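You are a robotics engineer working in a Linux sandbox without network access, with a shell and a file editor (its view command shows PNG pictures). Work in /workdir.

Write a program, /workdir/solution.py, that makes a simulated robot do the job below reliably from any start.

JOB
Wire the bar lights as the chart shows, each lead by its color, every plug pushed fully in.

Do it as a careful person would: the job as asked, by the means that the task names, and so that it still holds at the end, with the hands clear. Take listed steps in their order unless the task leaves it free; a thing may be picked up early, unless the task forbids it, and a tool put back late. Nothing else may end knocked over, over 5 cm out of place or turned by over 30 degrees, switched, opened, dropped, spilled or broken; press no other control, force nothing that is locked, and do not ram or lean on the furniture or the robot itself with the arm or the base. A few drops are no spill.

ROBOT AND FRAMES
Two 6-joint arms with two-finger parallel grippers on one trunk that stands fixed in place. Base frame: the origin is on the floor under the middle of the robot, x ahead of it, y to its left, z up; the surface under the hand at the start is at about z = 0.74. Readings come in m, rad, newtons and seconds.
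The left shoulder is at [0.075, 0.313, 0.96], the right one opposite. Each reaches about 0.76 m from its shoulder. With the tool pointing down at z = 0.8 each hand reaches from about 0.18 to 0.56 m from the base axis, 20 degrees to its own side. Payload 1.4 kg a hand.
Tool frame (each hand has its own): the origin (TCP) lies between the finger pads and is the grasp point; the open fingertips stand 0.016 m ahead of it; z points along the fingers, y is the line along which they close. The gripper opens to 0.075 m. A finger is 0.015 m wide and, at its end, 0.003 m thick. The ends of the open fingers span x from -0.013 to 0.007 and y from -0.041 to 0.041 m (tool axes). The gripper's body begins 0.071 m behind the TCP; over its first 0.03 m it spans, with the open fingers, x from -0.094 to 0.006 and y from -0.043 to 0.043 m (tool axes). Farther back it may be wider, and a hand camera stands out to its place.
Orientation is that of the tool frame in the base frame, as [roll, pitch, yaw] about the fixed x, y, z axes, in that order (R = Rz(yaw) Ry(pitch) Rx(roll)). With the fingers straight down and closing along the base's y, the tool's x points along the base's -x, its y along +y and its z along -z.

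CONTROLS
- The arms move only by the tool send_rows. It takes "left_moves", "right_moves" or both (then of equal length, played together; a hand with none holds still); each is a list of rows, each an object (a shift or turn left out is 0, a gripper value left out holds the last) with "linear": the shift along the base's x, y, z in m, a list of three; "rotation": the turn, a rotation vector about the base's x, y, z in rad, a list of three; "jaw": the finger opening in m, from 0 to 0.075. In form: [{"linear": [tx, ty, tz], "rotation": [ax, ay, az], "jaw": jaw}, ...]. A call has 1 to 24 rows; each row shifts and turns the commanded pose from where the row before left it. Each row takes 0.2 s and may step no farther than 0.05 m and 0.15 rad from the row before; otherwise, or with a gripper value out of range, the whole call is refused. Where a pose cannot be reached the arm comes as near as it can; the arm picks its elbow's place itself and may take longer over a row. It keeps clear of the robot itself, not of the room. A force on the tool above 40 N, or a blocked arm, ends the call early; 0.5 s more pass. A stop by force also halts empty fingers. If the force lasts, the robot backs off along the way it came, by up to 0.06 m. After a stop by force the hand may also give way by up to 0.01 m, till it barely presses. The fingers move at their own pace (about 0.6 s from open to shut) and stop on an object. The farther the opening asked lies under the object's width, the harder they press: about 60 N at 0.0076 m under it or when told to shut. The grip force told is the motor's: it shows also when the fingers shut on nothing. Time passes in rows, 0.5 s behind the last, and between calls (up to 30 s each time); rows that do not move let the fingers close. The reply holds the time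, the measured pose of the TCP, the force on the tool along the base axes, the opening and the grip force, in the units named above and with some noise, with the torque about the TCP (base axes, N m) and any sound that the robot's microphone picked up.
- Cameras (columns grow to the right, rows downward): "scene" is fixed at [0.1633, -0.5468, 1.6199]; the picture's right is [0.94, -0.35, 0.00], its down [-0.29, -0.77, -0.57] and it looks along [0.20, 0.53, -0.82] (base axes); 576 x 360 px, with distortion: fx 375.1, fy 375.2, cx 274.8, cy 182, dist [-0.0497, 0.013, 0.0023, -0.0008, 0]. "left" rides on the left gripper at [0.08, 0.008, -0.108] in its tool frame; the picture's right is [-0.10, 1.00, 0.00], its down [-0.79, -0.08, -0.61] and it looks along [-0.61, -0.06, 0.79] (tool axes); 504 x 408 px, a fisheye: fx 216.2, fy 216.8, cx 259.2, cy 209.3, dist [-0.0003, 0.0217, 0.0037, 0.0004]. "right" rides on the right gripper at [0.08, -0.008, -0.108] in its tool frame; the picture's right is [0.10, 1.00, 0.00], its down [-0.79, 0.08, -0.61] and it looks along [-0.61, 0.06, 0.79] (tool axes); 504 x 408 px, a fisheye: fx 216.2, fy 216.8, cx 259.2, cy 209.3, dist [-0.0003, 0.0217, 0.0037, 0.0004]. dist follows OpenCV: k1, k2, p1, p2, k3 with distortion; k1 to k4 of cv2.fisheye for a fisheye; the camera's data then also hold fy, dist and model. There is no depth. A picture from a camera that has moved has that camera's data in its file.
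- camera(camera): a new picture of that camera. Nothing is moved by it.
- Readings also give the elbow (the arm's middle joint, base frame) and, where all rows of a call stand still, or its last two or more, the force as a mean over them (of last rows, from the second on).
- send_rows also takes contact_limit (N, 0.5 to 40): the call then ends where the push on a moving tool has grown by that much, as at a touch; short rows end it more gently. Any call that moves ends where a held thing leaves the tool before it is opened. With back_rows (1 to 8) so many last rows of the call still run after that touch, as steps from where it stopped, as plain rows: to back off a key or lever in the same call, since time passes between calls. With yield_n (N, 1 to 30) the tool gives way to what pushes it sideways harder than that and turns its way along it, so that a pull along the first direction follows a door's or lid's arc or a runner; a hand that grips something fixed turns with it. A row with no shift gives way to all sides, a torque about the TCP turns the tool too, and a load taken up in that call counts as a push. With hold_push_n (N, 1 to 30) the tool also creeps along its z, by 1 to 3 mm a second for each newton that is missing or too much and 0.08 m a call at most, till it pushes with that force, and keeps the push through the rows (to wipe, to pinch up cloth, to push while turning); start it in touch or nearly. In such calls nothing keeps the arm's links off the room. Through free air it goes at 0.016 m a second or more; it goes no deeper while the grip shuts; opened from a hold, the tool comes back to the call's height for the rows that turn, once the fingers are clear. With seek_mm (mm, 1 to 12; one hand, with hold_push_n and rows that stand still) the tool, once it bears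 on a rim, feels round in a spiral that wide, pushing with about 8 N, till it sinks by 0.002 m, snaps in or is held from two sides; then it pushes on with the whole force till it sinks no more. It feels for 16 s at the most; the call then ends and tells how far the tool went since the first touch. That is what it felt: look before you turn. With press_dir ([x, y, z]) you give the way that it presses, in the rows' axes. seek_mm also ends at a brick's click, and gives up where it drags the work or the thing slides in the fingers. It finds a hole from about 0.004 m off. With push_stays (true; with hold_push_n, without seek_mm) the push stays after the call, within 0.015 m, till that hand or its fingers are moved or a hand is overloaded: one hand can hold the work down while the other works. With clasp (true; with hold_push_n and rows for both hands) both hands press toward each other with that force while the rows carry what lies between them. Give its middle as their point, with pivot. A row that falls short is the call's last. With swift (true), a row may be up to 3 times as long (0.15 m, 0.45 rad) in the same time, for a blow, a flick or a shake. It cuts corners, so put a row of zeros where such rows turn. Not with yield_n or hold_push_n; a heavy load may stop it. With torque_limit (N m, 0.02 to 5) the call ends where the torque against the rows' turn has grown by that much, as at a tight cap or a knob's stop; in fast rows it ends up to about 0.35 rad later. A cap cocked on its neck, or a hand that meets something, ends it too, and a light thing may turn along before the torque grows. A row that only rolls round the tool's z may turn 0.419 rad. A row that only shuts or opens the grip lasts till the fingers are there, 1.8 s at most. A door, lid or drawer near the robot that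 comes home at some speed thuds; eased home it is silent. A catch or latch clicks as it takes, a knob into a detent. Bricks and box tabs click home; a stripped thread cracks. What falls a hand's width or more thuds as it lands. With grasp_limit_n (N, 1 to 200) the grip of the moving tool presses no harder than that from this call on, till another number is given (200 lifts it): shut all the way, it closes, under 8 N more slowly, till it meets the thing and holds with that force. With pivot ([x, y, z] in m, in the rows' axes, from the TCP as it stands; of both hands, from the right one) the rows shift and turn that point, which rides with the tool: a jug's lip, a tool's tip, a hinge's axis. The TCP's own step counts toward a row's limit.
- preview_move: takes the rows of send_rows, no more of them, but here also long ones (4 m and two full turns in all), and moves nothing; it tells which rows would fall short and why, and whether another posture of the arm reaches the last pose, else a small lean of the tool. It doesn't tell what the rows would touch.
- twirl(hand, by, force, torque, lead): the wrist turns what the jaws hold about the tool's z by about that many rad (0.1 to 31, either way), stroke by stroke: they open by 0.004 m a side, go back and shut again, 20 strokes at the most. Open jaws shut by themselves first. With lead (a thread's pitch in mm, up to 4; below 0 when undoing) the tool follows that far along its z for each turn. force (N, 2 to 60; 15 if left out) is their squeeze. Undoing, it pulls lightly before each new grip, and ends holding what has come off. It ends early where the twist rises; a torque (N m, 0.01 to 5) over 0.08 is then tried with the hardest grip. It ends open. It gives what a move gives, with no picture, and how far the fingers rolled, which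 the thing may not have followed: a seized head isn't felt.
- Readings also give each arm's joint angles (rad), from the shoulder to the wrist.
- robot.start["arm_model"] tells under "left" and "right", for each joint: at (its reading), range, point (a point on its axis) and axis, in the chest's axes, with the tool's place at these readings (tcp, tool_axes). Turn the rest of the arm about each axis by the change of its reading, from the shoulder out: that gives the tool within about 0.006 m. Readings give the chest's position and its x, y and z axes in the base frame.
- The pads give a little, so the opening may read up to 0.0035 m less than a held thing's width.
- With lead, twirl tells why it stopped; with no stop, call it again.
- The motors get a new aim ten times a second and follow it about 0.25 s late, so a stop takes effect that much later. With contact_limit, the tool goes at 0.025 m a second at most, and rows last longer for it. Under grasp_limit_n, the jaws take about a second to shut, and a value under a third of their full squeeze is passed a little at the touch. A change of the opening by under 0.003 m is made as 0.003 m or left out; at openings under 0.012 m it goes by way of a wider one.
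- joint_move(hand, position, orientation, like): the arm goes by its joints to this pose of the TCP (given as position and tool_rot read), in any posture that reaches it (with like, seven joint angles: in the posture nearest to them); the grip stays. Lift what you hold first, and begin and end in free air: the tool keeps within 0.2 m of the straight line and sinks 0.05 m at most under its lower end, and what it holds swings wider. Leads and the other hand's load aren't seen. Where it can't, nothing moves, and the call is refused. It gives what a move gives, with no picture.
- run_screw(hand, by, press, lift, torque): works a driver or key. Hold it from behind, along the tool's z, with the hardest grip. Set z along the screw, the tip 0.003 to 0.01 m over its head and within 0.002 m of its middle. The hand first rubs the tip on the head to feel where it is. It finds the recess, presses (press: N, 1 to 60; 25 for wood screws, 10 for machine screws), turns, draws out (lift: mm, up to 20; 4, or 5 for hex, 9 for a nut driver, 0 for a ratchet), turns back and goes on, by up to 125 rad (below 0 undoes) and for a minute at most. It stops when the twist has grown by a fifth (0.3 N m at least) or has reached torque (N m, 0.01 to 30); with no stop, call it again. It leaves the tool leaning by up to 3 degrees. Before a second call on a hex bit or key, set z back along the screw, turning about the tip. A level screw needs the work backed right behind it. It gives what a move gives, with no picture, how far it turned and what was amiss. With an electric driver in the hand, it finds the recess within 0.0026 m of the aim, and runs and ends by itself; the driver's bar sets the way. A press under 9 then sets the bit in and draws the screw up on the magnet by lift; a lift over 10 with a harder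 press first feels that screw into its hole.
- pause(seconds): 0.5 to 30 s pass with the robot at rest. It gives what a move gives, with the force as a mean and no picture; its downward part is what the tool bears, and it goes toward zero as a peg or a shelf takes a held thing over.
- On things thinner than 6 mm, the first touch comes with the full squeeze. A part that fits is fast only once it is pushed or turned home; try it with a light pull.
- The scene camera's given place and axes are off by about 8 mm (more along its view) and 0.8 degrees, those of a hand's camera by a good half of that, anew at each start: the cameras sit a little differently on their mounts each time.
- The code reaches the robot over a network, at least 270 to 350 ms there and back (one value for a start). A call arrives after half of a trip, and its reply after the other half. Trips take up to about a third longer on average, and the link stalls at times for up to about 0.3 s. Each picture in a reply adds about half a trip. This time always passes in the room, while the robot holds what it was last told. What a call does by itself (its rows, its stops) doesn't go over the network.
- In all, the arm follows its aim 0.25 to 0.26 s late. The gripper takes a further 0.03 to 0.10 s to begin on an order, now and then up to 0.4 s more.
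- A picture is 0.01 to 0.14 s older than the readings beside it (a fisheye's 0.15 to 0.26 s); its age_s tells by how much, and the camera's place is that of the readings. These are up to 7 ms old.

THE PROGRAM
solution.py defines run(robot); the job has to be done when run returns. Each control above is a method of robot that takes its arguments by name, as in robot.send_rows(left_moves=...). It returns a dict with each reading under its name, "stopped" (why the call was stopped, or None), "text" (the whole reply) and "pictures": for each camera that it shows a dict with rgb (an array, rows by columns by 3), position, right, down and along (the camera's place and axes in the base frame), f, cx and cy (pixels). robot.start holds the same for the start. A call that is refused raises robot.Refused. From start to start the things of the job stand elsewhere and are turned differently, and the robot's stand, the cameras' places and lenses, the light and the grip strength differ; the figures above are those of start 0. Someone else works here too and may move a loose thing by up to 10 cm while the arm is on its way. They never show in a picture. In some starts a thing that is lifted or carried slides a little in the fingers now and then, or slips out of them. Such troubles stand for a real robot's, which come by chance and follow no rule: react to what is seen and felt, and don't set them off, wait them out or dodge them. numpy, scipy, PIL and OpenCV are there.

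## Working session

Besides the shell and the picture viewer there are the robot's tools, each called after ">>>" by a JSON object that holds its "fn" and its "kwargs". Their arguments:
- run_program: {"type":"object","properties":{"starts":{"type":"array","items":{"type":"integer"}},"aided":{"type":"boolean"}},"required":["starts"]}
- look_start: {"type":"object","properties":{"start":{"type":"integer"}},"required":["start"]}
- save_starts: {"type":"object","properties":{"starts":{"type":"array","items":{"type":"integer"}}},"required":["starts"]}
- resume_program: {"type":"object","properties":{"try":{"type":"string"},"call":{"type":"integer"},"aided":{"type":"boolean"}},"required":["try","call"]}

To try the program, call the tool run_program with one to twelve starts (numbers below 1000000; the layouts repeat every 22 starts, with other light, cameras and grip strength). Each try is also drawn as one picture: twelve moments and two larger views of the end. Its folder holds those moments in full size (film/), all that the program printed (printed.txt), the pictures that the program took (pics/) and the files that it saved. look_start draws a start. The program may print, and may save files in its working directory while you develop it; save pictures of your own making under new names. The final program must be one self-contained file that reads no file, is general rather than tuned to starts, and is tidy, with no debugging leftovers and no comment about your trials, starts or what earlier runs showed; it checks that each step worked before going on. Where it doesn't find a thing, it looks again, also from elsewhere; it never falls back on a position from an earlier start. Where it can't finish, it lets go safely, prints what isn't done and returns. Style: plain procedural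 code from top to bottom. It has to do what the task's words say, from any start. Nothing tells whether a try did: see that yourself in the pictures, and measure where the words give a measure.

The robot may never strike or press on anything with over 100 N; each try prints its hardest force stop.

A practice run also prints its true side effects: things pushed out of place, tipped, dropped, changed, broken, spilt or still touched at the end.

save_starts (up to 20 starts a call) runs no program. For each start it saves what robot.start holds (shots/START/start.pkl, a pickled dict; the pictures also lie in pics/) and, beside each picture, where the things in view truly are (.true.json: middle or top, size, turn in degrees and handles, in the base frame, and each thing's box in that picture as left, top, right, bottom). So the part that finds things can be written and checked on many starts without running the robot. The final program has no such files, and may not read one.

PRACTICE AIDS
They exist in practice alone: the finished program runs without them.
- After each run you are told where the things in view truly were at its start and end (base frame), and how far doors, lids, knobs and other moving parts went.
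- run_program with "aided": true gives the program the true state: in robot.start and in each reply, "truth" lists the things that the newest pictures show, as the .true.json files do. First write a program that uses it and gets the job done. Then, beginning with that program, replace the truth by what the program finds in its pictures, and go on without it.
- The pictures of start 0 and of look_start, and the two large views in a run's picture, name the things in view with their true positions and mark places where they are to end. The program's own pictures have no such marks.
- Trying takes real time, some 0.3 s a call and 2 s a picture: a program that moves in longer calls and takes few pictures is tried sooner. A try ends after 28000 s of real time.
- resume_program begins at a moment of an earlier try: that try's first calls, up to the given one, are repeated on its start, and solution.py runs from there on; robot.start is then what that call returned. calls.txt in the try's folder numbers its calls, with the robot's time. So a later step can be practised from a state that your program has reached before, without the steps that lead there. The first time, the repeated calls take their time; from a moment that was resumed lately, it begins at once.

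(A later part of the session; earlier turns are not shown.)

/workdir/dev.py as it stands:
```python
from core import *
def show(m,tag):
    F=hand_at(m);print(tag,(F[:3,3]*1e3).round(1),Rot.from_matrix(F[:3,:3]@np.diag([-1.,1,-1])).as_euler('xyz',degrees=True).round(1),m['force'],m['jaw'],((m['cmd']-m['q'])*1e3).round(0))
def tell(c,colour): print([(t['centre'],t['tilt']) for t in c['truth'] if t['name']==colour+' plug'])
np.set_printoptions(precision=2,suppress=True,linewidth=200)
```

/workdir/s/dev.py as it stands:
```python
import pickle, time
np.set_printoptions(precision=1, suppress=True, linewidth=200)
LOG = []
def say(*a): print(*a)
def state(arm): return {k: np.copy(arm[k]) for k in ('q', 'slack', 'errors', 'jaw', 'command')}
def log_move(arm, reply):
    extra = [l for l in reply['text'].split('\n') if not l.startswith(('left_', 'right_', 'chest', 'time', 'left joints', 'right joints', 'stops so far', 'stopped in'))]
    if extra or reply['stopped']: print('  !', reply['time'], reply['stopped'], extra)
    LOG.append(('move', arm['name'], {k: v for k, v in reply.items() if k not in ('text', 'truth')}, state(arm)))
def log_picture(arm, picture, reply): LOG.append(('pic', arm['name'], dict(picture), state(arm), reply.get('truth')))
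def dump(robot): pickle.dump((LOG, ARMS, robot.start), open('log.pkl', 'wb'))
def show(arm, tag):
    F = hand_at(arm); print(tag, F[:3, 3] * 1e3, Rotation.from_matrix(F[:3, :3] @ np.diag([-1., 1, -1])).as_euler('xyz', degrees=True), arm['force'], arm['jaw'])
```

```bash
cd /workdir/s; ls -la; cat b.sh; cat p0_head.py p1_bar.py
```

```text
total 92
drwxr-xr-x 2 agent agent  4096 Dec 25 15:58 .
drwxr-xr-x 8 agent agent  4096 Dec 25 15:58 ..
-rwxr-xr-x 1 agent agent   130 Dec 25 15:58 b.sh
-rw-r--r-- 1 agent agent   986 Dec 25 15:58 dev.py
-rw-r--r-- 1 agent agent  1122 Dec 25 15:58 e5.py
-rw-r--r-- 1 agent agent 29782 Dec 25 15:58 lib.py
-rw-r--r-- 1 agent agent  2606 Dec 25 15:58 p0_head.py
-rw-r--r-- 1 agent agent  9297 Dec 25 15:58 p1_bar.py
-rw-r--r-- 1 agent agent 11456 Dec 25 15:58 p2_arm.py
-rw-r--r-- 1 agent agent  5437 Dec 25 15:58 p3_look.py
-rw-r--r-- 1 agent agent   577 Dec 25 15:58 t.py
#!/bin/bash
cd /workdir/s; cat p[0-9]_*.py dev.py > lib.py; cat lib.py "$@" > ../solution.py; cd ..; python3 -c "import solution"
"""Wires the bar lights as the chart shows.

Everything is planned in the bar's frame: the origin lies on the table under the middle of the
socket faces, x points into the sockets, y to the left and z up. Poses are 4 x 4 matrices.
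"""
from itertools import product

import cv2
import numpy as np
from scipy.optimize import least_squares
from scipy.spatial.transform import Rotation

MM = 0.001
X, Y, Z = np.eye(3)
RNG = np.random.default_rng(0)


# ---------------------------------------------------------------- poses and lenses

def turn(w):
    angle = np.linalg.norm(w)
    if angle < 1e-12:
        return np.eye(3)
    x, y, z = w / angle
    K = np.array([[0, -z, y], [z, 0, -x], [-y, x, 0]])
    return np.eye(3) + np.sin(angle) * K + (1 - np.cos(angle)) * K @ K


def frame(position, axes=np.eye(3)):
    T = np.eye(4)
    T[:3, :3], T[:3, 3] = axes, position
    return T


def nudge(T, step):
    return frame(T[:3, 3] + step[:3], turn(np.asarray(step[3:6])) @ T[:3, :3])


def shifted(T, shift):
    return frame(T[:3, 3] + shift, T[:3, :3])


def gap(A, B):
    """The shift and turn that take pose B to pose A."""
    return np.r_[A[:3, 3] - B[:3, 3], Rotation.from_matrix(A[:3, :3] @ B[:3, :3].T).as_rotvec()]


def place(T, points):
    return points @ T[:3, :3].T + T[:3, 3]


def heading(yaw, pitch=0, roll=0):
    """Axes whose x is turned left by yaw and raised by pitch (degrees)."""
    return Rotation.from_euler('xyz', [roll, -pitch, yaw], degrees=True).as_matrix()


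def hand_pose(position, yaw=0, pitch=0, roll=0):
    """A tool pose: at pitch 0 the fingers point down, with more they swing toward the heading."""
    return frame(position, heading(yaw, pitch, roll) @ np.diag([-1., 1, -1]))


def upright(axes):
    U, _, V = np.linalg.svd(np.array(axes).T)
    return U @ V


def project(lens, eye, points):
    Q = (points - eye[:3, 3]) @ eye[:3, :3]
    r = np.hypot(Q[..., 0], Q[..., 1]) + 1e-12
    t = np.arctan2(r, Q[..., 2])
    k, t2 = lens['dist'], t * t
    scale = t * (1 + t2 * (k[0] + t2 * (k[1] + t2 * (k[2] + t2 * k[3])))) / r
    return Q[..., :2] * scale[..., None] * [lens['f'], lens['fy']] + [lens['cx'], lens['cy']]


def in_view(lens, uv):
    rows, columns = lens['rgb'].shape[:2]
    u, v = uv[..., 0], uv[..., 1]
    inside = (u > 3) & (u < columns - 4) & (v > 3) & (v < rows - 4)
    return inside & (np.hypot(u - lens['cx'], v - lens['cy']) < 1.11 * lens['f'])


def sample(image, uv, how=cv2.INTER_LINEAR):
    flat = np.float32(uv).reshape(-1, uv.shape[-2], 2)
    return cv2.remap(image, flat, None, how).reshape(uv.shape[:-1] + image.shape[2:])


# ---------------------------------------------------------------- the bar

G=dict(dr=.255,dm=.158,sp=.021,am=-.106,wh=-.1865,bl=-.267,hole=.025,lab=.040,board=.012,ledge=.005,top=.0505,depth=.0545,half=.31,textx=.0285,ds=.02,ss=.036,lampx=.0285,lampz=.0545,lampw=.029,spw=.075,foot=.012,rear=.0545,textz=.0505)


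def arc(u, v, ru, rv, start, end):
    t = np.radians(np.linspace(start, end, 17))
    return list(zip(u + ru * np.cos(t), v + rv * np.sin(t)))


LETTERS = {
    'IN': [[(-5.6, -4.2), (-5.6, 4.2)], [(-1.6, -4.2), (-1.6, 4.2), (5.4, -4.2), (5.4, 4.2)]],
    'OUT': [arc(-9.3, 0, 4, 4.3, 0, 360), [(-2, 4.2)] + arc(1.1, -1.3, 3.1, 3, 180, 360) + [(4.2, 4.2)],
            [(7.3, 4.2), (13.6, 4.2)], [(10.4, 4.2), (10.4, -4.2)]],
    'A': [[(-3.7, -4.2), (0, 4.3), (3.7, -4.2)], [(-2.5, -1.9), (2.5, -1.9)]],
    'B': [[(-3.2, .2)] + arc(1, 2.2, 2.1, 2, -90, 90) + [(-3.2, 4.2), (-3.2, -4.2)] + arc(1.2, -2, 2.3, 2.2, -90, 90)],
    'C': [arc(.1, 0, 3.9, 4.3, 40, 320)]}


def drawn(width, height, strokes, pen):
    """A pattern with 2 px to the mm, from strokes given in mm about its middle."""
    image = np.zeros((height * 8, width * 8), np.uint8)
    for stroke in strokes:
        line = np.int32([((u + width / 2) * 8, (height / 2 - v) * 8) for u, v in stroke])
        cv2.polylines(image, [line], False, 255, int(pen * 8))
    return cv2.resize(np.float32(image) / 255, (width * 2, height * 2), interpolation=cv2.INTER_AREA)


def sockets(G):
    return [('OUT',G['dr'],-1),('IN',G['dm']+G['ds'],-1),('OUT',G['dm']-G['ds'],-1)]+[(n,G['sp']+(1.5-i)*G['ss'],1) for i,n in enumerate(['IN','A','B','C'])]+[('IN',G[k],1) for k in ('am','wh','bl')]


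def boxes(G):
    B=[([0,y-w,0],[G['depth'],y+w,G['top']]) for y,w in [(G['dr'],.035),(G['dm'],.04),(G['sp'],G['spw']),(G['am'],G['lampw']),(G['wh'],G['lampw']),(G['bl'],G['lampw'])]]
    return np.array(B+[([-G['ledge'],-G['half'],0],[G['depth']+G['ledge'],G['half'],G['board']])])


def bar_marks(G):
    """What can be matched on the bar: kind, middle, the pattern's up direction and the pattern."""
    marks = []
    dot = [[(0, 0), (0, 0)]]
    for i, (label, y, ink) in enumerate(sockets(G)):
        width = {'IN': 22, 'OUT': 34}.get(label, 18)
        marks.append(('label', np.array([0, y, G['lab']]), Z, ink * drawn(width, 15, LETTERS[label], 2)))
        ring = drawn(14, 14, [arc(0, 0, 3.6, 3.6, 0, 360)], 1.3) - .3 * drawn(14, 14, dot, 5.5)
        marks.append(('hole', np.array([0, y, G['hole']]), Z, ring if 3 <= i <= 6 else -drawn(14, 14, dot, 6)))
    for y in np.arange(-.29, .3, .029):
        marks.append(('edge', np.array([-G['ledge'], y, G['board'] / 2]), Z, -drawn(16, 22, [[(-20, 0), (20, 0)]], 12)))
    step = drawn(16, 10, [[(-20, -10), (20, -10)]], 20)
    along_splitter = G['sp'] + np.array([-.054, -.018, .018, .054])
    for y in list(along_splitter) + [G[k] for k in ('am', 'wh', 'bl')]:
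        marks.append(('edge', np.array([0, y, G['foot']]), Z, step[2:-2]))
    for y in along_splitter:
        marks.append(('edge', np.array([G['rear'], y, G['top']]), X, -step))
    marks.append(('text', np.array([G['textx'], G['sp'], G['textz']]), X, drawn(104, 24, [[(-40, 0), (40, 0)]], 9)))
    for k, sign in (('am', 1), ('bl', -1)):
        marks.append(('lamp', np.array([G['lampx'], G[k], G['lampz']]), X, sign * drawn(58, 58, dot, 46)))
    return marks


def bar_swatches():
    """Points on and before the bar, with their rough brightness and warmth."""
    rows = []
    for y in np.arange(-.33, .331, .01):
        rows.append((-.02, y, 0, .85, 0))
        if abs(y) < .305:
            rows.append((-.008, y, .004, .4, .1))
        for i, (low, high) in enumerate(BAR[:6]):
            if low[1] + .003 < y < high[1] - .003:
                rows += [(0, y, z, (.55, .75, .15, .3, .3, .3)[i], 0) for z in (.014, .028)]
                for x in (.008, .02, .034, .046):
                    if i > 2 and np.hypot(x - .027, y - (low[1] + high[1]) / 2) < .022:
                        rows.append((x, y, .052) + ((.6, .6), (.85, 0), (.55, -.5))[i - 3])
                    else:
                        rows.append((x, y, .048, (.6, .85, .2, .45, .45, .45)[i], 0))
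    return np.array(rows)


BAR = boxes(G)
MARKS = bar_marks(G)
SWATCHES = bar_swatches()
TRUST = {'label': 1, 'hole': .8, 'edge': .4, 'text': .4, 'lamp': .25}


def behind_bar(eye, points, grow=-MM):
    """Which points the bar hides from this camera."""
    ray = (points - eye[:3, 3] + 1e-9)[..., None, :]
    a, b = (BAR[:, 0] - grow - eye[:3, 3]) / ray, (BAR[:, 1] + grow - eye[:3, 3]) / ray
    enter, leave = np.minimum(a, b).max(-1), np.maximum(a, b).min(-1)
    return ((enter < leave) & (enter > 0) & (enter < 1)).any(-1)


def likeness(picture, eyes, blur):
    """How much the picture looks like the bar, for each of these camera poses."""
    Q = np.einsum('knj,kji->kni', SWATCHES[:, :3] - eyes[:, None, :3, 3], eyes[:, :3, :3])
    uv = project(picture, np.eye(4), Q)
    shown = sample(picture['free'], uv)
    count = shown.sum(1, keepdims=True) + 1
    total = 0
    for name, expected, weight in (('grey', SWATCHES[:, 3], 1), ('warm', SWATCHES[:, 4], .5)):
        found = sample(cv2.GaussianBlur(picture[name], (0, 0), blur), uv)
        a, b = [(v - (v * shown).sum(1, keepdims=True) / count) * shown for v in (found, expected)]
        total += weight * (a * b).sum(1) / np.sqrt((a * a).sum(1) * (b * b).sum(1) + 1)
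    return total * np.sqrt(count[:, 0] / len(SWATCHES))


def rough_eye(picture, eye, doubt):
    """A random search about eye for the camera pose that explains the picture best."""
    spread = doubt * np.array([.02] * 3 + [.05] * 3)
    mean, cover = np.zeros(6), np.diag(spread ** 2)
    for count in [500] * 2 + [200] * 12:
        steps = RNG.multivariate_normal(mean, cover, count)
        score = likeness(picture, np.array([nudge(eye, s) for s in steps]), 1.5) - .004 * ((steps / spread) ** 2).sum(1)
        best = steps[np.argsort(-score)[:20]]
        mean, cover = best.mean(0), np.cov(best.T) + .25 * cover
    return nudge(eye, mean)


def peak(a, b, c):
    return .5 * (a - c) / min(a - 2 * b + c, -1e-9)


def match_marks(picture, eye, reach):
    """Looks for each mark within reach px of its expected place. Gives kind, point, pixel, weights."""
    found = []
    for index, (kind, middle, up, pattern) in enumerate(MARKS):
        h, w = pattern.shape
        axes = np.array([-Y, up]) * MM
        probes = middle + np.array([[0, 0], [1, 0], [0, 1], [-w / 5, 0], [w / 5, 0], [0, -h / 5], [0, h / 5]]) @ axes
        uv = project(picture, eye, probes)
        view = eye[:3, 3] - middle
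        if np.cross(-Y, up) @ view < .2 * np.linalg.norm(view) or sample(picture['free'], uv).min() < .5 \
                or behind_bar(eye, probes[[0, 3, 4]]).any():
            continue
        per_px = np.linalg.inv((uv[1:3] - uv[0]).T)
        grain = np.linalg.norm(per_px, axis=1)
        if kind in ('label', 'hole') and grain.max() > 4.2:
            continue
        edge = kind == 'edge'
        ru, rv = np.int32(np.clip(2 * reach * grain, 3, 50)) * [not edge, 1]
        u, v = np.meshgrid(np.arange(w + 2 * ru) - (w - 1) / 2 - ru, (h - 1) / 2 + rv - np.arange(h + 2 * rv))
        pixels = project(picture, eye, middle + np.dstack([u, v]) / 2 @ axes)
        patch = sample(picture['warm' if kind == 'lamp' else 'grey'], pixels, cv2.INTER_CUBIC)
        soft = cv2.GaussianBlur(pattern, (0, 0), 1.6 * grain[0], sigmaY=1.6 * grain[1], borderType=cv2.BORDER_REPLICATE)
        score = cv2.matchTemplate(patch, soft, cv2.TM_CCOEFF_NORMED)
        i, j = np.unravel_index(score.argmax(), score.shape)
        if score[i, j] < (.8 if edge else .65) or i in (0, 2 * rv) or (not edge and j in (0, 2 * ru)):
            continue
        offset = np.array([0 if edge else j - ru + peak(*score[i, j - 1:j + 2]), rv - i - peak(*score[i - 1:i + 2, j])])
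        weights = np.array([per_px[1] / grain[1], [0, 0]]) if edge else np.eye(2)
        found.append((kind, middle, project(picture, eye, middle + offset / 2 @ axes), weights * TRUST[kind], index))
    return found


def fit_eye(picture, guess, doubt, reaches):
    """The camera's pose from the bar's marks, with its information matrix; None where too few fit."""
    eye = guess
    for reach in reaches:
        found = match_marks(picture, eye, reach)
        if len(found) < 6:
            return None
        kinds, points, pixels, weights, index = map(np.array, zip(*found))

        def misfit(T):
            return np.einsum('nij,nj->ni', weights, project(picture, T, points) - pixels).ravel()

        for _ in range(8):
            r = misfit(eye)
            slope = np.stack([(misfit(nudge(eye, e)) - r) / 1e-5 for e in np.eye(6) * 1e-5], 1)
            size = np.linalg.norm(r.reshape(-1, 2), axis=1)
            w = np.repeat(1 / (1 + (6 * size / reach) ** 2), 2) / .2 ** 2
            information = slope.T @ (w[:, None] * slope)
            pull = slope.T @ (w * r) + gap(eye, guess) / doubt ** 2
            eye = nudge(eye, -np.linalg.solve(information + np.diag(doubt ** -2.), pull))
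    good = size < .7
    picture['found'] = [f for f, g in zip(found, good) if g]  #DEV
    if (kinds[good] == 'label').sum() < 3 or good.sum() < max(10, .7 * len(good)):
        return None
    return eye, information
```

```bash
cd /workdir/s; cat p2_arm.py
```

```text
# ---------------------------------------------------------------- the arms

JOINTS = [0, 1, 3, 4, 5, 6]                            # the third of the seven readings never moves
DRAG = np.array([3, 14, 9, 7, 6, 4]) * 1e-3            # how far friction keeps a joint behind its command
STIFFNESS = np.array([80., 80, 80, 10, 10, 10])        # N m / rad
# What an arm learns of itself: joint offsets, its camera's mount, where the bar stands, backlash.
ERROR_SIZES = np.r_[[.06] * 6, .004, .004, .005, [.006] * 3, .2, .2, .02, [.002] * 6]
BAR_GUESS = np.array([.5, 0, .74])
ARMS = {}


def read_pose(reply, name):
    return frame(reply[name + '_position'], Rotation.from_euler('xyz', reply[name + '_tool_rot']).as_matrix())


def new_arm(start, name):
    model, chest, lens = start['arm_model'][name], np.array(start['chest position']), start['pictures'][name]
    axes, at = np.array(model['axis'])[JOINTS], np.array(model['at'])[JOINTS]
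    eye = frame(lens['position'], upright([lens['right'], lens['down'], lens['along']]))
    return dict(name=name, side=1 if name == 'left' else -1, at=at, range=np.array(model['range'])[JOINTS].T,
                points=np.array(model['point'])[JOINTS] + chest, axes=axes / np.linalg.norm(axes, axis=1)[:, None],
                home=frame(chest + model['tcp'], upright(model['tool_axes'])), lens=lens,
                mount=np.linalg.inv(read_pose(start, name)) @ eye, errors=np.zeros(21), views=[], tips=[],
                q=at, command=at, slack=np.zeros(6), jaw=start[name + '_grip_width'], force=np.zeros(3), parked=False)


def forward(arm, q):
    """The tool's pose in the base frame by the robot's own model, and its Jacobian."""
    R, t, axes, points = np.eye(3), np.zeros(3), [], []
    for axis, point, angle in zip(arm['axes'], arm['points'], q - arm['at']):
        axes.append(R @ axis)
        points.append(R @ point + t)
        R = R @ turn(axis * angle)
        t = points[-1] - R @ point
    T = frame(t, R) @ arm['home']
    return T, np.vstack([np.cross(axes, T[:3, 3] - points).T, np.transpose(axes)])


def inverse(arm, goal, q):
    scale = np.array([1, 1, 1, .2, .2, .2])
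    for _ in range(30):
        T, J = forward(arm, q)
        error, J = gap(goal, T) * scale, J * scale[:, None]
        if np.linalg.norm(error) < 2e-5:
            break
        step = np.linalg.solve(J.T @ J + 1e-5 * np.eye(6), J.T @ error)
        before, q = q, np.clip(q + step * min(1, .5 / abs(step).max()), *(arm['range'] + [[-.15], [.15]]))
        if abs(q - before).max() < 1e-4:
            break
    return q, np.linalg.norm(error)


def hand_at(arm, q=None, slack=None, errors=None):
    """Where the tool truly is, in the bar's frame."""
    q, slack, errors = [arm[k] if v is None else v for k, v in (('q', q), ('slack', slack), ('errors', errors))]
    return shifted(forward(arm, q + errors[:6] + errors[15:] * slack)[0], errors[12:15] - BAR_GUESS)


def mount_of(arm):
    return nudge(arm['mount'], arm['errors'][6:12])


def joints_for(arm, goal, seed=None, margin=.04):
    """The joint readings at which the tool truly is at goal; None where it is out of reach."""
    goal, offsets = shifted(goal, BAR_GUESS - arm['errors'][12:15]), arm['errors'][:6]
    if seed is None:
        away = goal[:3, 3] - .15 * goal[:3, 2] - arm['points'][0]
        seed = np.array([-np.arctan2(away[1], away[0]), .7, 1.4, .5, 1.57, 0])
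    q, error = inverse(arm, goal, seed + offsets)
    q = q - offsets
    if error < 3e-4 and min((q - arm['range'][0]).min(), (arm['range'][1] - q).min()) > margin:
        return q


def calibrate(arm):
    def misfit(x):
        errors = x * ERROR_SIZES
        mount = nudge(arm['mount'], errors[6:12])
        views = [W @ gap(eye, hand_at(arm, q, slack, errors) @ mount) for q, slack, eye, W in arm['views']]
        tips = [(project(arm['lens'], mount, point) - uv) / [.4, 1] for point, uv in arm['tips']]
        return np.concatenate([x] + views + tips)

    arm['errors'] = least_squares(misfit, arm['errors'] / ERROR_SIZES, loss='soft_l1', f_scale=2.5, max_nfev=8).x * ERROR_SIZES


# ---------------------------------------------------------------- the gripper's shape and the room it needs

# Cuts through a finger along the tool's z: z, x of its slanted edge, thickness.
FINGER = np.array([(16, -5, 2), (8, -12.5, 3.2), (0, -20, 4.5), (-10, -29, 7), (-19, -37, 10.5), (-28, -45, 14),
                   (-35, -60, 17), (-42, -75, 20), (-55, -80, 23), (-71, -94, 23)]) * MM
HOUSING = np.array(list(product(np.linspace(-.094, .006, 5), np.linspace(-.05, .05, 5), (-.071, -.1)))
                   + list(product((-.08, -.044, -.008), (-.035, .035), (-.14, -.18, -.22)))
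                   + list(product((.03, .064, .096), (-.022, .022), (-.094, -.124))))
OBSTACLES = np.concatenate([
    BAR, [([.008, y - .02, 0], [.048, y + .02, z]) for y, z in ((G['dm'], .068), (G['am'], .06), (G['wh'], .06), (G['bl'], .06))],
    [([.2 + .3 * z, -.22, 0], [.6, .22, z + .04]) for z in np.arange(0, .25, .04)],
    [([-.2, .37, 0], [.6, 1, .075]), ([-.2, -1, 0], [.6, -.39, .05])]])


def finger_points(jaw, side):
    """One finger's corners and edges, cut by cut."""
    return np.array([[(x, side * (jaw / 2 + y), z) for x in np.linspace(front, .006, 5) for y in (0, thick)]
                     for z, front, thick in FINGER])


def gripper_points(jaw):
    return np.concatenate([finger_points(jaw, side).reshape(-1, 3) for side in (-1, 1)] + [HOUSING])


def clearance(points):
    """How near the points come to the bar, the chart's stand and the things at either side."""
    out = np.maximum(OBSTACLES[:, 0] - points[:, None], points[:, None] - OBSTACLES[:, 1])
    return (np.linalg.norm(np.maximum(out, 0), axis=-1) + np.minimum(out.max(-1), 0)).min()


def headroom(hand, jaw):
    points = place(hand, gripper_points(jaw))
    return min(clearance(points), points[:, 2].min())


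def unhidden(arm, jaw, rim):
    """1 where the hand's camera sees past its own gripper, keeping rim px off it."""
    lens, mount = arm['lens'], mount_of(arm)
    hidden = np.zeros(lens['rgb'].shape[:2], np.uint8)
    parts = [HOUSING[HOUSING[:, 0] < .01]]
    for side in (-1, 1):
        cuts = finger_points(jaw, side)
        parts += [np.r_[a, b] for a, b in zip(cuts, cuts[1:])]
    for part in parts:
        cv2.fillConvexPoly(hidden, cv2.convexHull(np.int32(16 * project(lens, mount, part))), 1, shift=4)
    hidden = cv2.dilate(hidden, np.ones((2 * rim + 1, 2 * rim + 1)))
    pixels = np.dstack(np.meshgrid(np.arange(hidden.shape[1]), np.arange(hidden.shape[0])))
    return np.float32(in_view(lens, pixels) & (hidden == 0))


# ---------------------------------------------------------------- moving

def send(robot, arm, rows, **options):
    reply = robot.send_rows(**{arm['name'] + '_moves': rows}, **options)
    q = inverse(arm, read_pose(reply, arm['name']), np.array(reply[arm['name'] + '_joint angles'])[JOINTS])[0]
    arm.update(slack=np.clip(arm['slack'] + (q - arm['q']) / .002, -1, 1), q=q, parked=False,
               jaw=reply[arm['name'] + '_grip_width'], force=np.array(reply[arm['name'] + '_contact_force']))
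    arm['cut short'] = bool(reply['stopped']) or 'out of reach' in reply['text']
    log_move(arm, reply)  #DEV
    return reply


def command(robot, arm, path, pace=1., jaw=None):
    """Leads the commanded joints along path, easing in and out. False where the robot cut it short."""
    path = np.array([arm['command']] + list(path))
    fine = np.concatenate([np.linspace(a, b, 6, endpoint=False) for a, b in zip(path, path[1:])] + [path[-1:]])
    poses = [forward(arm, q)[0] for q in fine]
    steps = np.array([gap(b, a) for a, b in zip(poses, poses[1:])])
    effort = np.maximum(np.linalg.norm(steps[:, :3], axis=1) / .04, np.linalg.norm(steps[:, 3:], axis=1) / .13)
    effort = np.r_[0, np.cumsum(effort + 1e-6)]
    count = int(effort[-1] / pace) + 2 + 3 * (effort[-1] > .5)
    speeds = np.minimum(np.minimum(np.arange(count) + 1, np.arange(count, 0, -1) - .5), 3)
    marks = np.r_[0, np.cumsum(speeds)] / speeds.sum() * effort[-1]
    poses = [forward(arm, q)[0] for q in np.array([np.interp(marks, effort, joint) for joint in fine.T]).T]
    rows = [dict(linear=list(s[:3]), rotation=list(s[3:])) for s in (gap(b, a) for a, b in zip(poses, poses[1:]))]
    if jaw is not None:
        rows[0]['jaw'] = jaw
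    for i in range(0, len(rows), 24):
        send(robot, arm, rows[i:i + 24])
        if arm['cut short']:
            arm['command'] = arm['q']
            return False
    arm['command'] = path[-1]
    return True


def drive(robot, arm, path, pace=1., jaw=None):
    """Moves through these joint readings in free air, leading each joint by its friction and backlash."""
    aims, last, aim = [], arm['q'] + arm['errors'][15:] * arm['slack'], arm['command']
    for q in path:
        way = np.sign(q - last) * (abs(q - last) > .0012)
        aim = np.where(way == 0, aim, q + way * (DRAG - arm['errors'][15:]))
        last = np.where(way == 0, last, q)
        aims.append(aim)
    done = command(robot, arm, aims, pace, jaw)
    arm['command'] = arm['q'] + np.clip(arm['command'] - arm['q'] + way * .1 * done, -DRAG, DRAG)
    return done


def glide(robot, arm, goals, pace=.5, jaw=None):
    """Moves the tool in straight lines through these poses."""
    path, pose = [arm['q']], hand_at(arm)
    for goal in goals:
        step = gap(goal, pose)
        count = int(max(np.linalg.norm(step[:3]) / .03, np.linalg.norm(step[3:]) / .2)) + 1
        for k in range(1, count + 1):
            path.append(joints_for(arm, nudge(pose, step * k / count), path[-1], 0))
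            if path[-1] is None:
                return False
        pose = goal
    return drive(robot, arm, path[1:], pace, jaw)


def settle(robot, arm, goal, within, tries=4):
    for _ in range(tries):
        if np.linalg.norm(gap(goal, hand_at(arm)) * [1, 1, 1, .04, .04, .04]) > within:
            glide(robot, arm, [goal], .3)


def raised(arm, q, height):
    """Joint readings that lift the tool from q by about height, letting it tilt as the arm needs."""
    for _ in range(4):
        J = forward(arm, q)[1] * np.array([1, 1, 1, .1, .1, .1])[:, None]
        q = np.clip(q + np.linalg.solve(J.T @ J + 1e-3 * np.eye(6), J[2] * height / 4), *(arm['range'] + [[.03], [-.03]]))
    return q


def travel(robot, arm, q, jaw=None, pace=1., room=.035):
    """Goes to the joint readings q, in an arc high enough to clear everything."""
    other = ARMS['right' if arm['name'] == 'left' else 'left']
    if not other['parked'] and q is not arm.get('rest'):
        park(robot, other)
    shares = np.linspace(0, 1, 9)
    line = [arm['q'] + (q - arm['q']) * s for s in shares]
    wide = max(arm['jaw'], jaw or 0)
    needed = min([room] + [headroom(hand_at(arm, end), wide) - .002 for end in (arm['q'], q)])
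    for height in (0, .03, .06, .1, .15):
        path = [raised(arm, p, height * min(1, 5 * s, 5 - 5 * s)) if height else p for p, s in zip(line, shares)]
        if all(headroom(hand_at(arm, p), wide) > needed for p in path[1:-1]):
            break
    return drive(robot, arm, path[1:], pace, jaw)


def park(robot, arm):
    """Takes the hand up and out to its own side."""
    arm['rest'] = inverse(arm, hand_pose([.26, arm['side'] * .45, 1.], arm['side'] * 15, 10), arm['at'])[0]
    travel(robot, arm, arm['rest'])
    arm['parked'] = True


def set_jaw(robot, arm, jaw):
    send(robot, arm, [{'jaw': jaw}, {}, {}])
```

```bash
cd /workdir/s; cat p3_look.py dev.py e5.py; cat ../plug.py
```

```text
# ---------------------------------------------------------------- looking

def look(robot, arm):
    reply = robot.camera(camera=arm['name'])  #DEV
    picture = dict(reply['pictures'][arm['name']])
    log_picture(arm, picture, reply)  #DEV
    return prepared(arm, picture)


def prepared(arm, picture):
    rgb = np.float32(picture['rgb']) / 255
    picture.update(eye=hand_at(arm) @ mount_of(arm), free=unhidden(arm, arm['jaw'], 2 if arm['tips'] else 6), grey=rgb.mean(2),
                   warm=(rgb[..., 0] - rgb[..., 2]) / (rgb[..., 0] + rgb[..., 2] + .1))
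    return picture


def learn_from(arm, picture, eye):
    """Adds the bar as this picture shows it to what the arm knows of itself."""
    fit = fit_eye(picture, eye, np.array([.02] * 3 + [.06] * 3), (8, 4, 2.5))
    if fit:
        cover = 2 * np.linalg.inv(fit[1] + np.eye(6)) + np.diag([.0004] * 3 + [.002] * 3) ** 2
        arm['views'].append((arm['q'], arm['slack'], fit[0], np.linalg.cholesky(np.linalg.inv(cover)).T))
        say('view', gap(fit[0], picture['eye']) * [1e3, 1e3, 1e3, 57, 57, 57], len(picture['found']))  #DEV
        calibrate(arm)
    return bool(fit)


def find_bar(arm, picture):
    shifts = np.array(list(product(np.arange(-.16, .161, .01), np.arange(-.26, .261, .015), [0])))
    score = likeness(picture, np.array([shifted(picture['eye'], s) for s in shifts]), 3)
    for _ in range(6):
        shift = shifts[score.argmax()]
        score[np.linalg.norm(shifts - shift, axis=1) < .04] = -9
        if learn_from(arm, picture, rough_eye(picture, shifted(picture['eye'], shift), 1)):
            return True
    return False


def finger_tip(grey, near):
    """The pixel at which a finger's dark outline has grown 6 px wide."""
    u, v = np.int32(near)
    window = grey[v - 25:v + 35, u - 30:u + 31]
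    dark, bright = np.percentile(window, [5, 70])
    cover = np.clip((bright - window) / (bright - dark), 0, 1)
    parts = cv2.connectedComponents(np.uint8(cover > .6))[1]
    finger = parts == np.bincount(parts[-1], cover[-1] > .6).argmax()
    cover = np.clip((cover - .1) / .8, 0, 1) * cv2.dilate(np.uint8(finger), np.ones((5, 5)))
    widths = cover.sum(1)
    i = max(1, np.argmax(widths > 6))
    column = np.average(np.arange(61), weights=cover[i - 1:i + 1].sum(0) + 1e-9)
    return np.array([u - 30 + column, v - 25 + np.interp(6, widths[i - 1:i + 1], [i - 1, i])])


# Poses from which the left hand sees the bar (mirrored for the right): x, y, z, yaw, pitch, roll.
STUDY_POSES = [(-.06, .2, .15, -10, 30, 10), (-.05, .24, .13, -45, 20, -10), (-.07, .04, .11, 25, 15, 10),
               (-.04, .08, .075, 0, 30, 0), (-.05, -.06, .1, -50, 35, -10), (-.02, .16, .2, -30, 15, 0),
               (-.08, .12, .14, -20, 5, 15), (-.04, .16, .08, 30, 40, -10), (0, .1, .12, -70, 15, 15),
               (0, .2, .11, 60, 20, -15), (-.06, .12, .1, 0, 20, 0), (-.06, .02, .12, -20, 25, 0)]


def study_bar(robot, arm):
    """Finds the bar, and learns from several views of it where the hand and its camera truly are."""
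    side, greys = arm['side'], []
    for x, y in ((-.12, .12), (-.12, 0), (-.16, .24), (-.06, .1)):
        q = joints_for(arm, hand_pose([x, side * y, .18], 0, 20))
        if q is not None and travel(robot, arm, q, .075) and find_bar(arm, look(robot, arm)):
            break
    else:
        return False
    for x, y, z, yaw, pitch, roll in STUDY_POSES:
        q = joints_for(arm, hand_pose([x, side * y, z], side * yaw, pitch, side * roll))
        if len(arm['views']) < 12 and q is not None and travel(robot, arm, q):
            picture = look(robot, arm)
            greys.append(picture['grey'])
            if len(arm['views']) < 4 or not learn_from(arm, picture, picture['eye']):
                learn_from(arm, picture, rough_eye(picture, picture['eye'], .5))
    if len(arm['views']) < 5:
        return False
    for tip in np.array([[.006, -.0393, .012], [.006, .0393, .012]]):
        arm['tips'].append((tip, finger_tip(np.max(greys, 0), project(arm['lens'], mount_of(arm), tip))))
    calibrate(arm)
    say('errors', arm['errors'] * 1e3)  #DEV
    return True


def sharpness(lens, free, eye, points):
    """How well a camera at eye shows these points on the table, from 0 to 1."""
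    view = eye[:3, 3] - points
    distance = np.linalg.norm(view, axis=-1)
    grain = distance / lens['f'] / np.sqrt(np.clip(view[..., 2] / distance, .01, 1))
    shown = (sample(free, project(lens, eye, points)) > .9) & ~behind_bar(eye, points)
    return shown * np.clip((.002 - grain) / .001, 0, 1)


def best_view(points, weights, busy=None):
    """The arm and joint readings from which the weighted points are seen best."""
    middle, options = np.average(points, 0, weights), []
    for arm in ARMS.values():
        free, mount = unhidden(arm, 0, 12), mount_of(arm)
        for _ in range(500):
            eye = middle * [1, 1, 0] + RNG.uniform([-.12, -.25, .16], [.04, .25, .28])
            hand = hand_pose([0, 0, 0], *RNG.uniform([-100, -10, -25], [100, 30, 25]))
            hand[:3, 3] = eye - (hand @ mount)[:3, 3]
            gain = sharpness(arm['lens'], free, hand @ mount, points) @ weights
            options.append((gain * (.85 if arm['parked'] else 1), arm, hand))
    for gain, arm, hand in sorted(options, key=lambda option: -option[0]):
        q = joints_for(arm, hand, margin=.08) if headroom(hand, .03) > .03 else None
        if q is not None:
            return arm, q


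import pickle, time
np.set_printoptions(precision=1, suppress=True, linewidth=200)
LOG = []
def say(*a): print(*a)
def state(arm): return {k: np.copy(arm[k]) for k in ('q', 'slack', 'errors', 'jaw', 'command')}
def log_move(arm, reply):
    extra = [l for l in reply['text'].split('\n') if not l.startswith(('left_', 'right_', 'chest', 'time', 'left joints', 'right joints', 'stops so far', 'stopped in'))]
    if extra or reply['stopped']: print('  !', reply['time'], reply['stopped'], extra)
    LOG.append(('move', arm['name'], {k: v for k, v in reply.items() if k not in ('text', 'truth')}, state(arm)))
def log_picture(arm, picture, reply): LOG.append(('pic', arm['name'], dict(picture), state(arm), reply.get('truth')))
def dump(robot): pickle.dump((LOG, ARMS, robot.start), open('log.pkl', 'wb'))
def show(arm, tag):
    F = hand_at(arm); print(tag, F[:3, 3] * 1e3, Rotation.from_matrix(F[:3, :3] @ np.diag([-1., 1, -1])).as_euler('xyz', degrees=True), arm['force'], arm['jaw'])
def run(robot):
    for name in ('left', 'right'):
        ARMS[name] = new_arm(robot.start, name)
    for arm in ARMS.values():
        print(study_bar(robot, arm))
        for y in (.25, .12, .02):
            F = hand_pose([-.05, arm['side'] * y, .036], 0, 30); travel(robot, arm, joints_for(arm, shifted(F, .06 * Z)), .012)
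            glide(robot, arm, [F]); e = [gap(F, hand_at(arm))[:3] * 1e3]
            for k in range(3):
                settle(robot, arm, F, .0005, 1); e.append(gap(F, hand_at(arm))[:3] * 1e3)
            print(*e); p = look(robot, arm); glide(robot, arm, [shifted(F, .06 * Z)])
    points = np.array(list(product(list(np.arange(-.17, 0, .025)) + list(np.arange(.07, .2, .025)), np.arange(-.36, .37, .03), [.006])))
    need = np.ones(len(points))
    for k in range(6):
        t = time.time(); arm, q = best_view(points, need ** 2 + 1e-6); t = time.time() - t
        travel(robot, arm, q, 0); p = look(robot, arm)
        need = np.minimum(need, 1 - sharpness(p, p['free'], p['eye'], points)); show(arm, (arm['name'], round(t, 1), round(need.mean(), 2), (need > .8).sum()))
    dump(robot)
from bar import *
from scipy.optimize import least_squares
BODY=np.array([[x,y*a,z*b] for x in(-.0125,.0125) for y in(-1,1) for z in(-1,1) for a,b in((.006,.005),(.005,.006))])
ring=np.array([[0,np.cos(t),np.sin(t)] for t in np.linspace(0,2*np.pi,12,endpoint=False)])
BOOT=np.r_[ring*.004-[.0125,0,0],ring*.003-[.023,0,0]]
def tint(c,colour):
    f=np.float32(c['rgb'])
    g=f.mean(2);white=np.median(f[:170,120:400][g[:170,120:400]>=np.percentile(g[:170,120:400],60)],0)
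    r,g,b=(f/white).transpose(2,0,1)
    if colour=='black': return np.clip((.7-np.maximum(np.maximum(r,g),b))/.45,0,1)
    if colour=='yellow': a=(np.minimum(r,g*1.25)-b)/(r+.15)/.62
    if colour=='red': a=(r-np.maximum(g*1.3,b))/(r+.15)/.6
    if colour=='green': a=(g-np.maximum(r,b))/(g+.15)/.4
    if colour=='blue': a=(b-np.maximum(r,g))/(b+.15)/.5
    return np.clip(a,0,1)
def outline(uv,px):
    h=uv[cv2.convexHull(np.float32(uv),returnPoints=False)[:,0]]
    e=np.roll(h,-1,0)-h;n=np.stack([e[:,1],-e[:,0]],1);n/=np.linalg.norm(n,axis=1)[:,None]+1e-12
    return (px@n.T-(h*n).sum(1)).max(1)
def shape(c,T,F,px):
    return np.minimum(*[outline(proj(c,T,p@F[:3,:3].T+F[:3,3]),px) for p in(BODY,BOOT)])
def flat(x):
    F=np.eye(4);F[:3,:3]=rotv(np.array([0,0,x[2]]));F[:3,3]=[x[0],x[1],.006];return F
def fit_flat(c,T,a,x):
    for band in (6,3):
        u=np.int32(proj(c,T,flat(x)[:3,3]));px=np.mgrid[-50:51,-50:51].reshape(2,-1).T+u
        px=px[inview(c,px)];px=px[np.abs(shape(c,T,flat(x),px))<band]
        if len(px)<50:return None
        v=a[px[:,1],px[:,0]]
        s=least_squares(lambda x:1/(1+np.exp(np.clip(shape(c,T,flat(x),px)/(band/6),-30,30)))-v,x,x_scale=[.001,.001,.05],loss='soft_l1',f_scale=.3,max_nfev=12)
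        x=s.x
    return x,np.sqrt(np.mean(s.fun**2))
```

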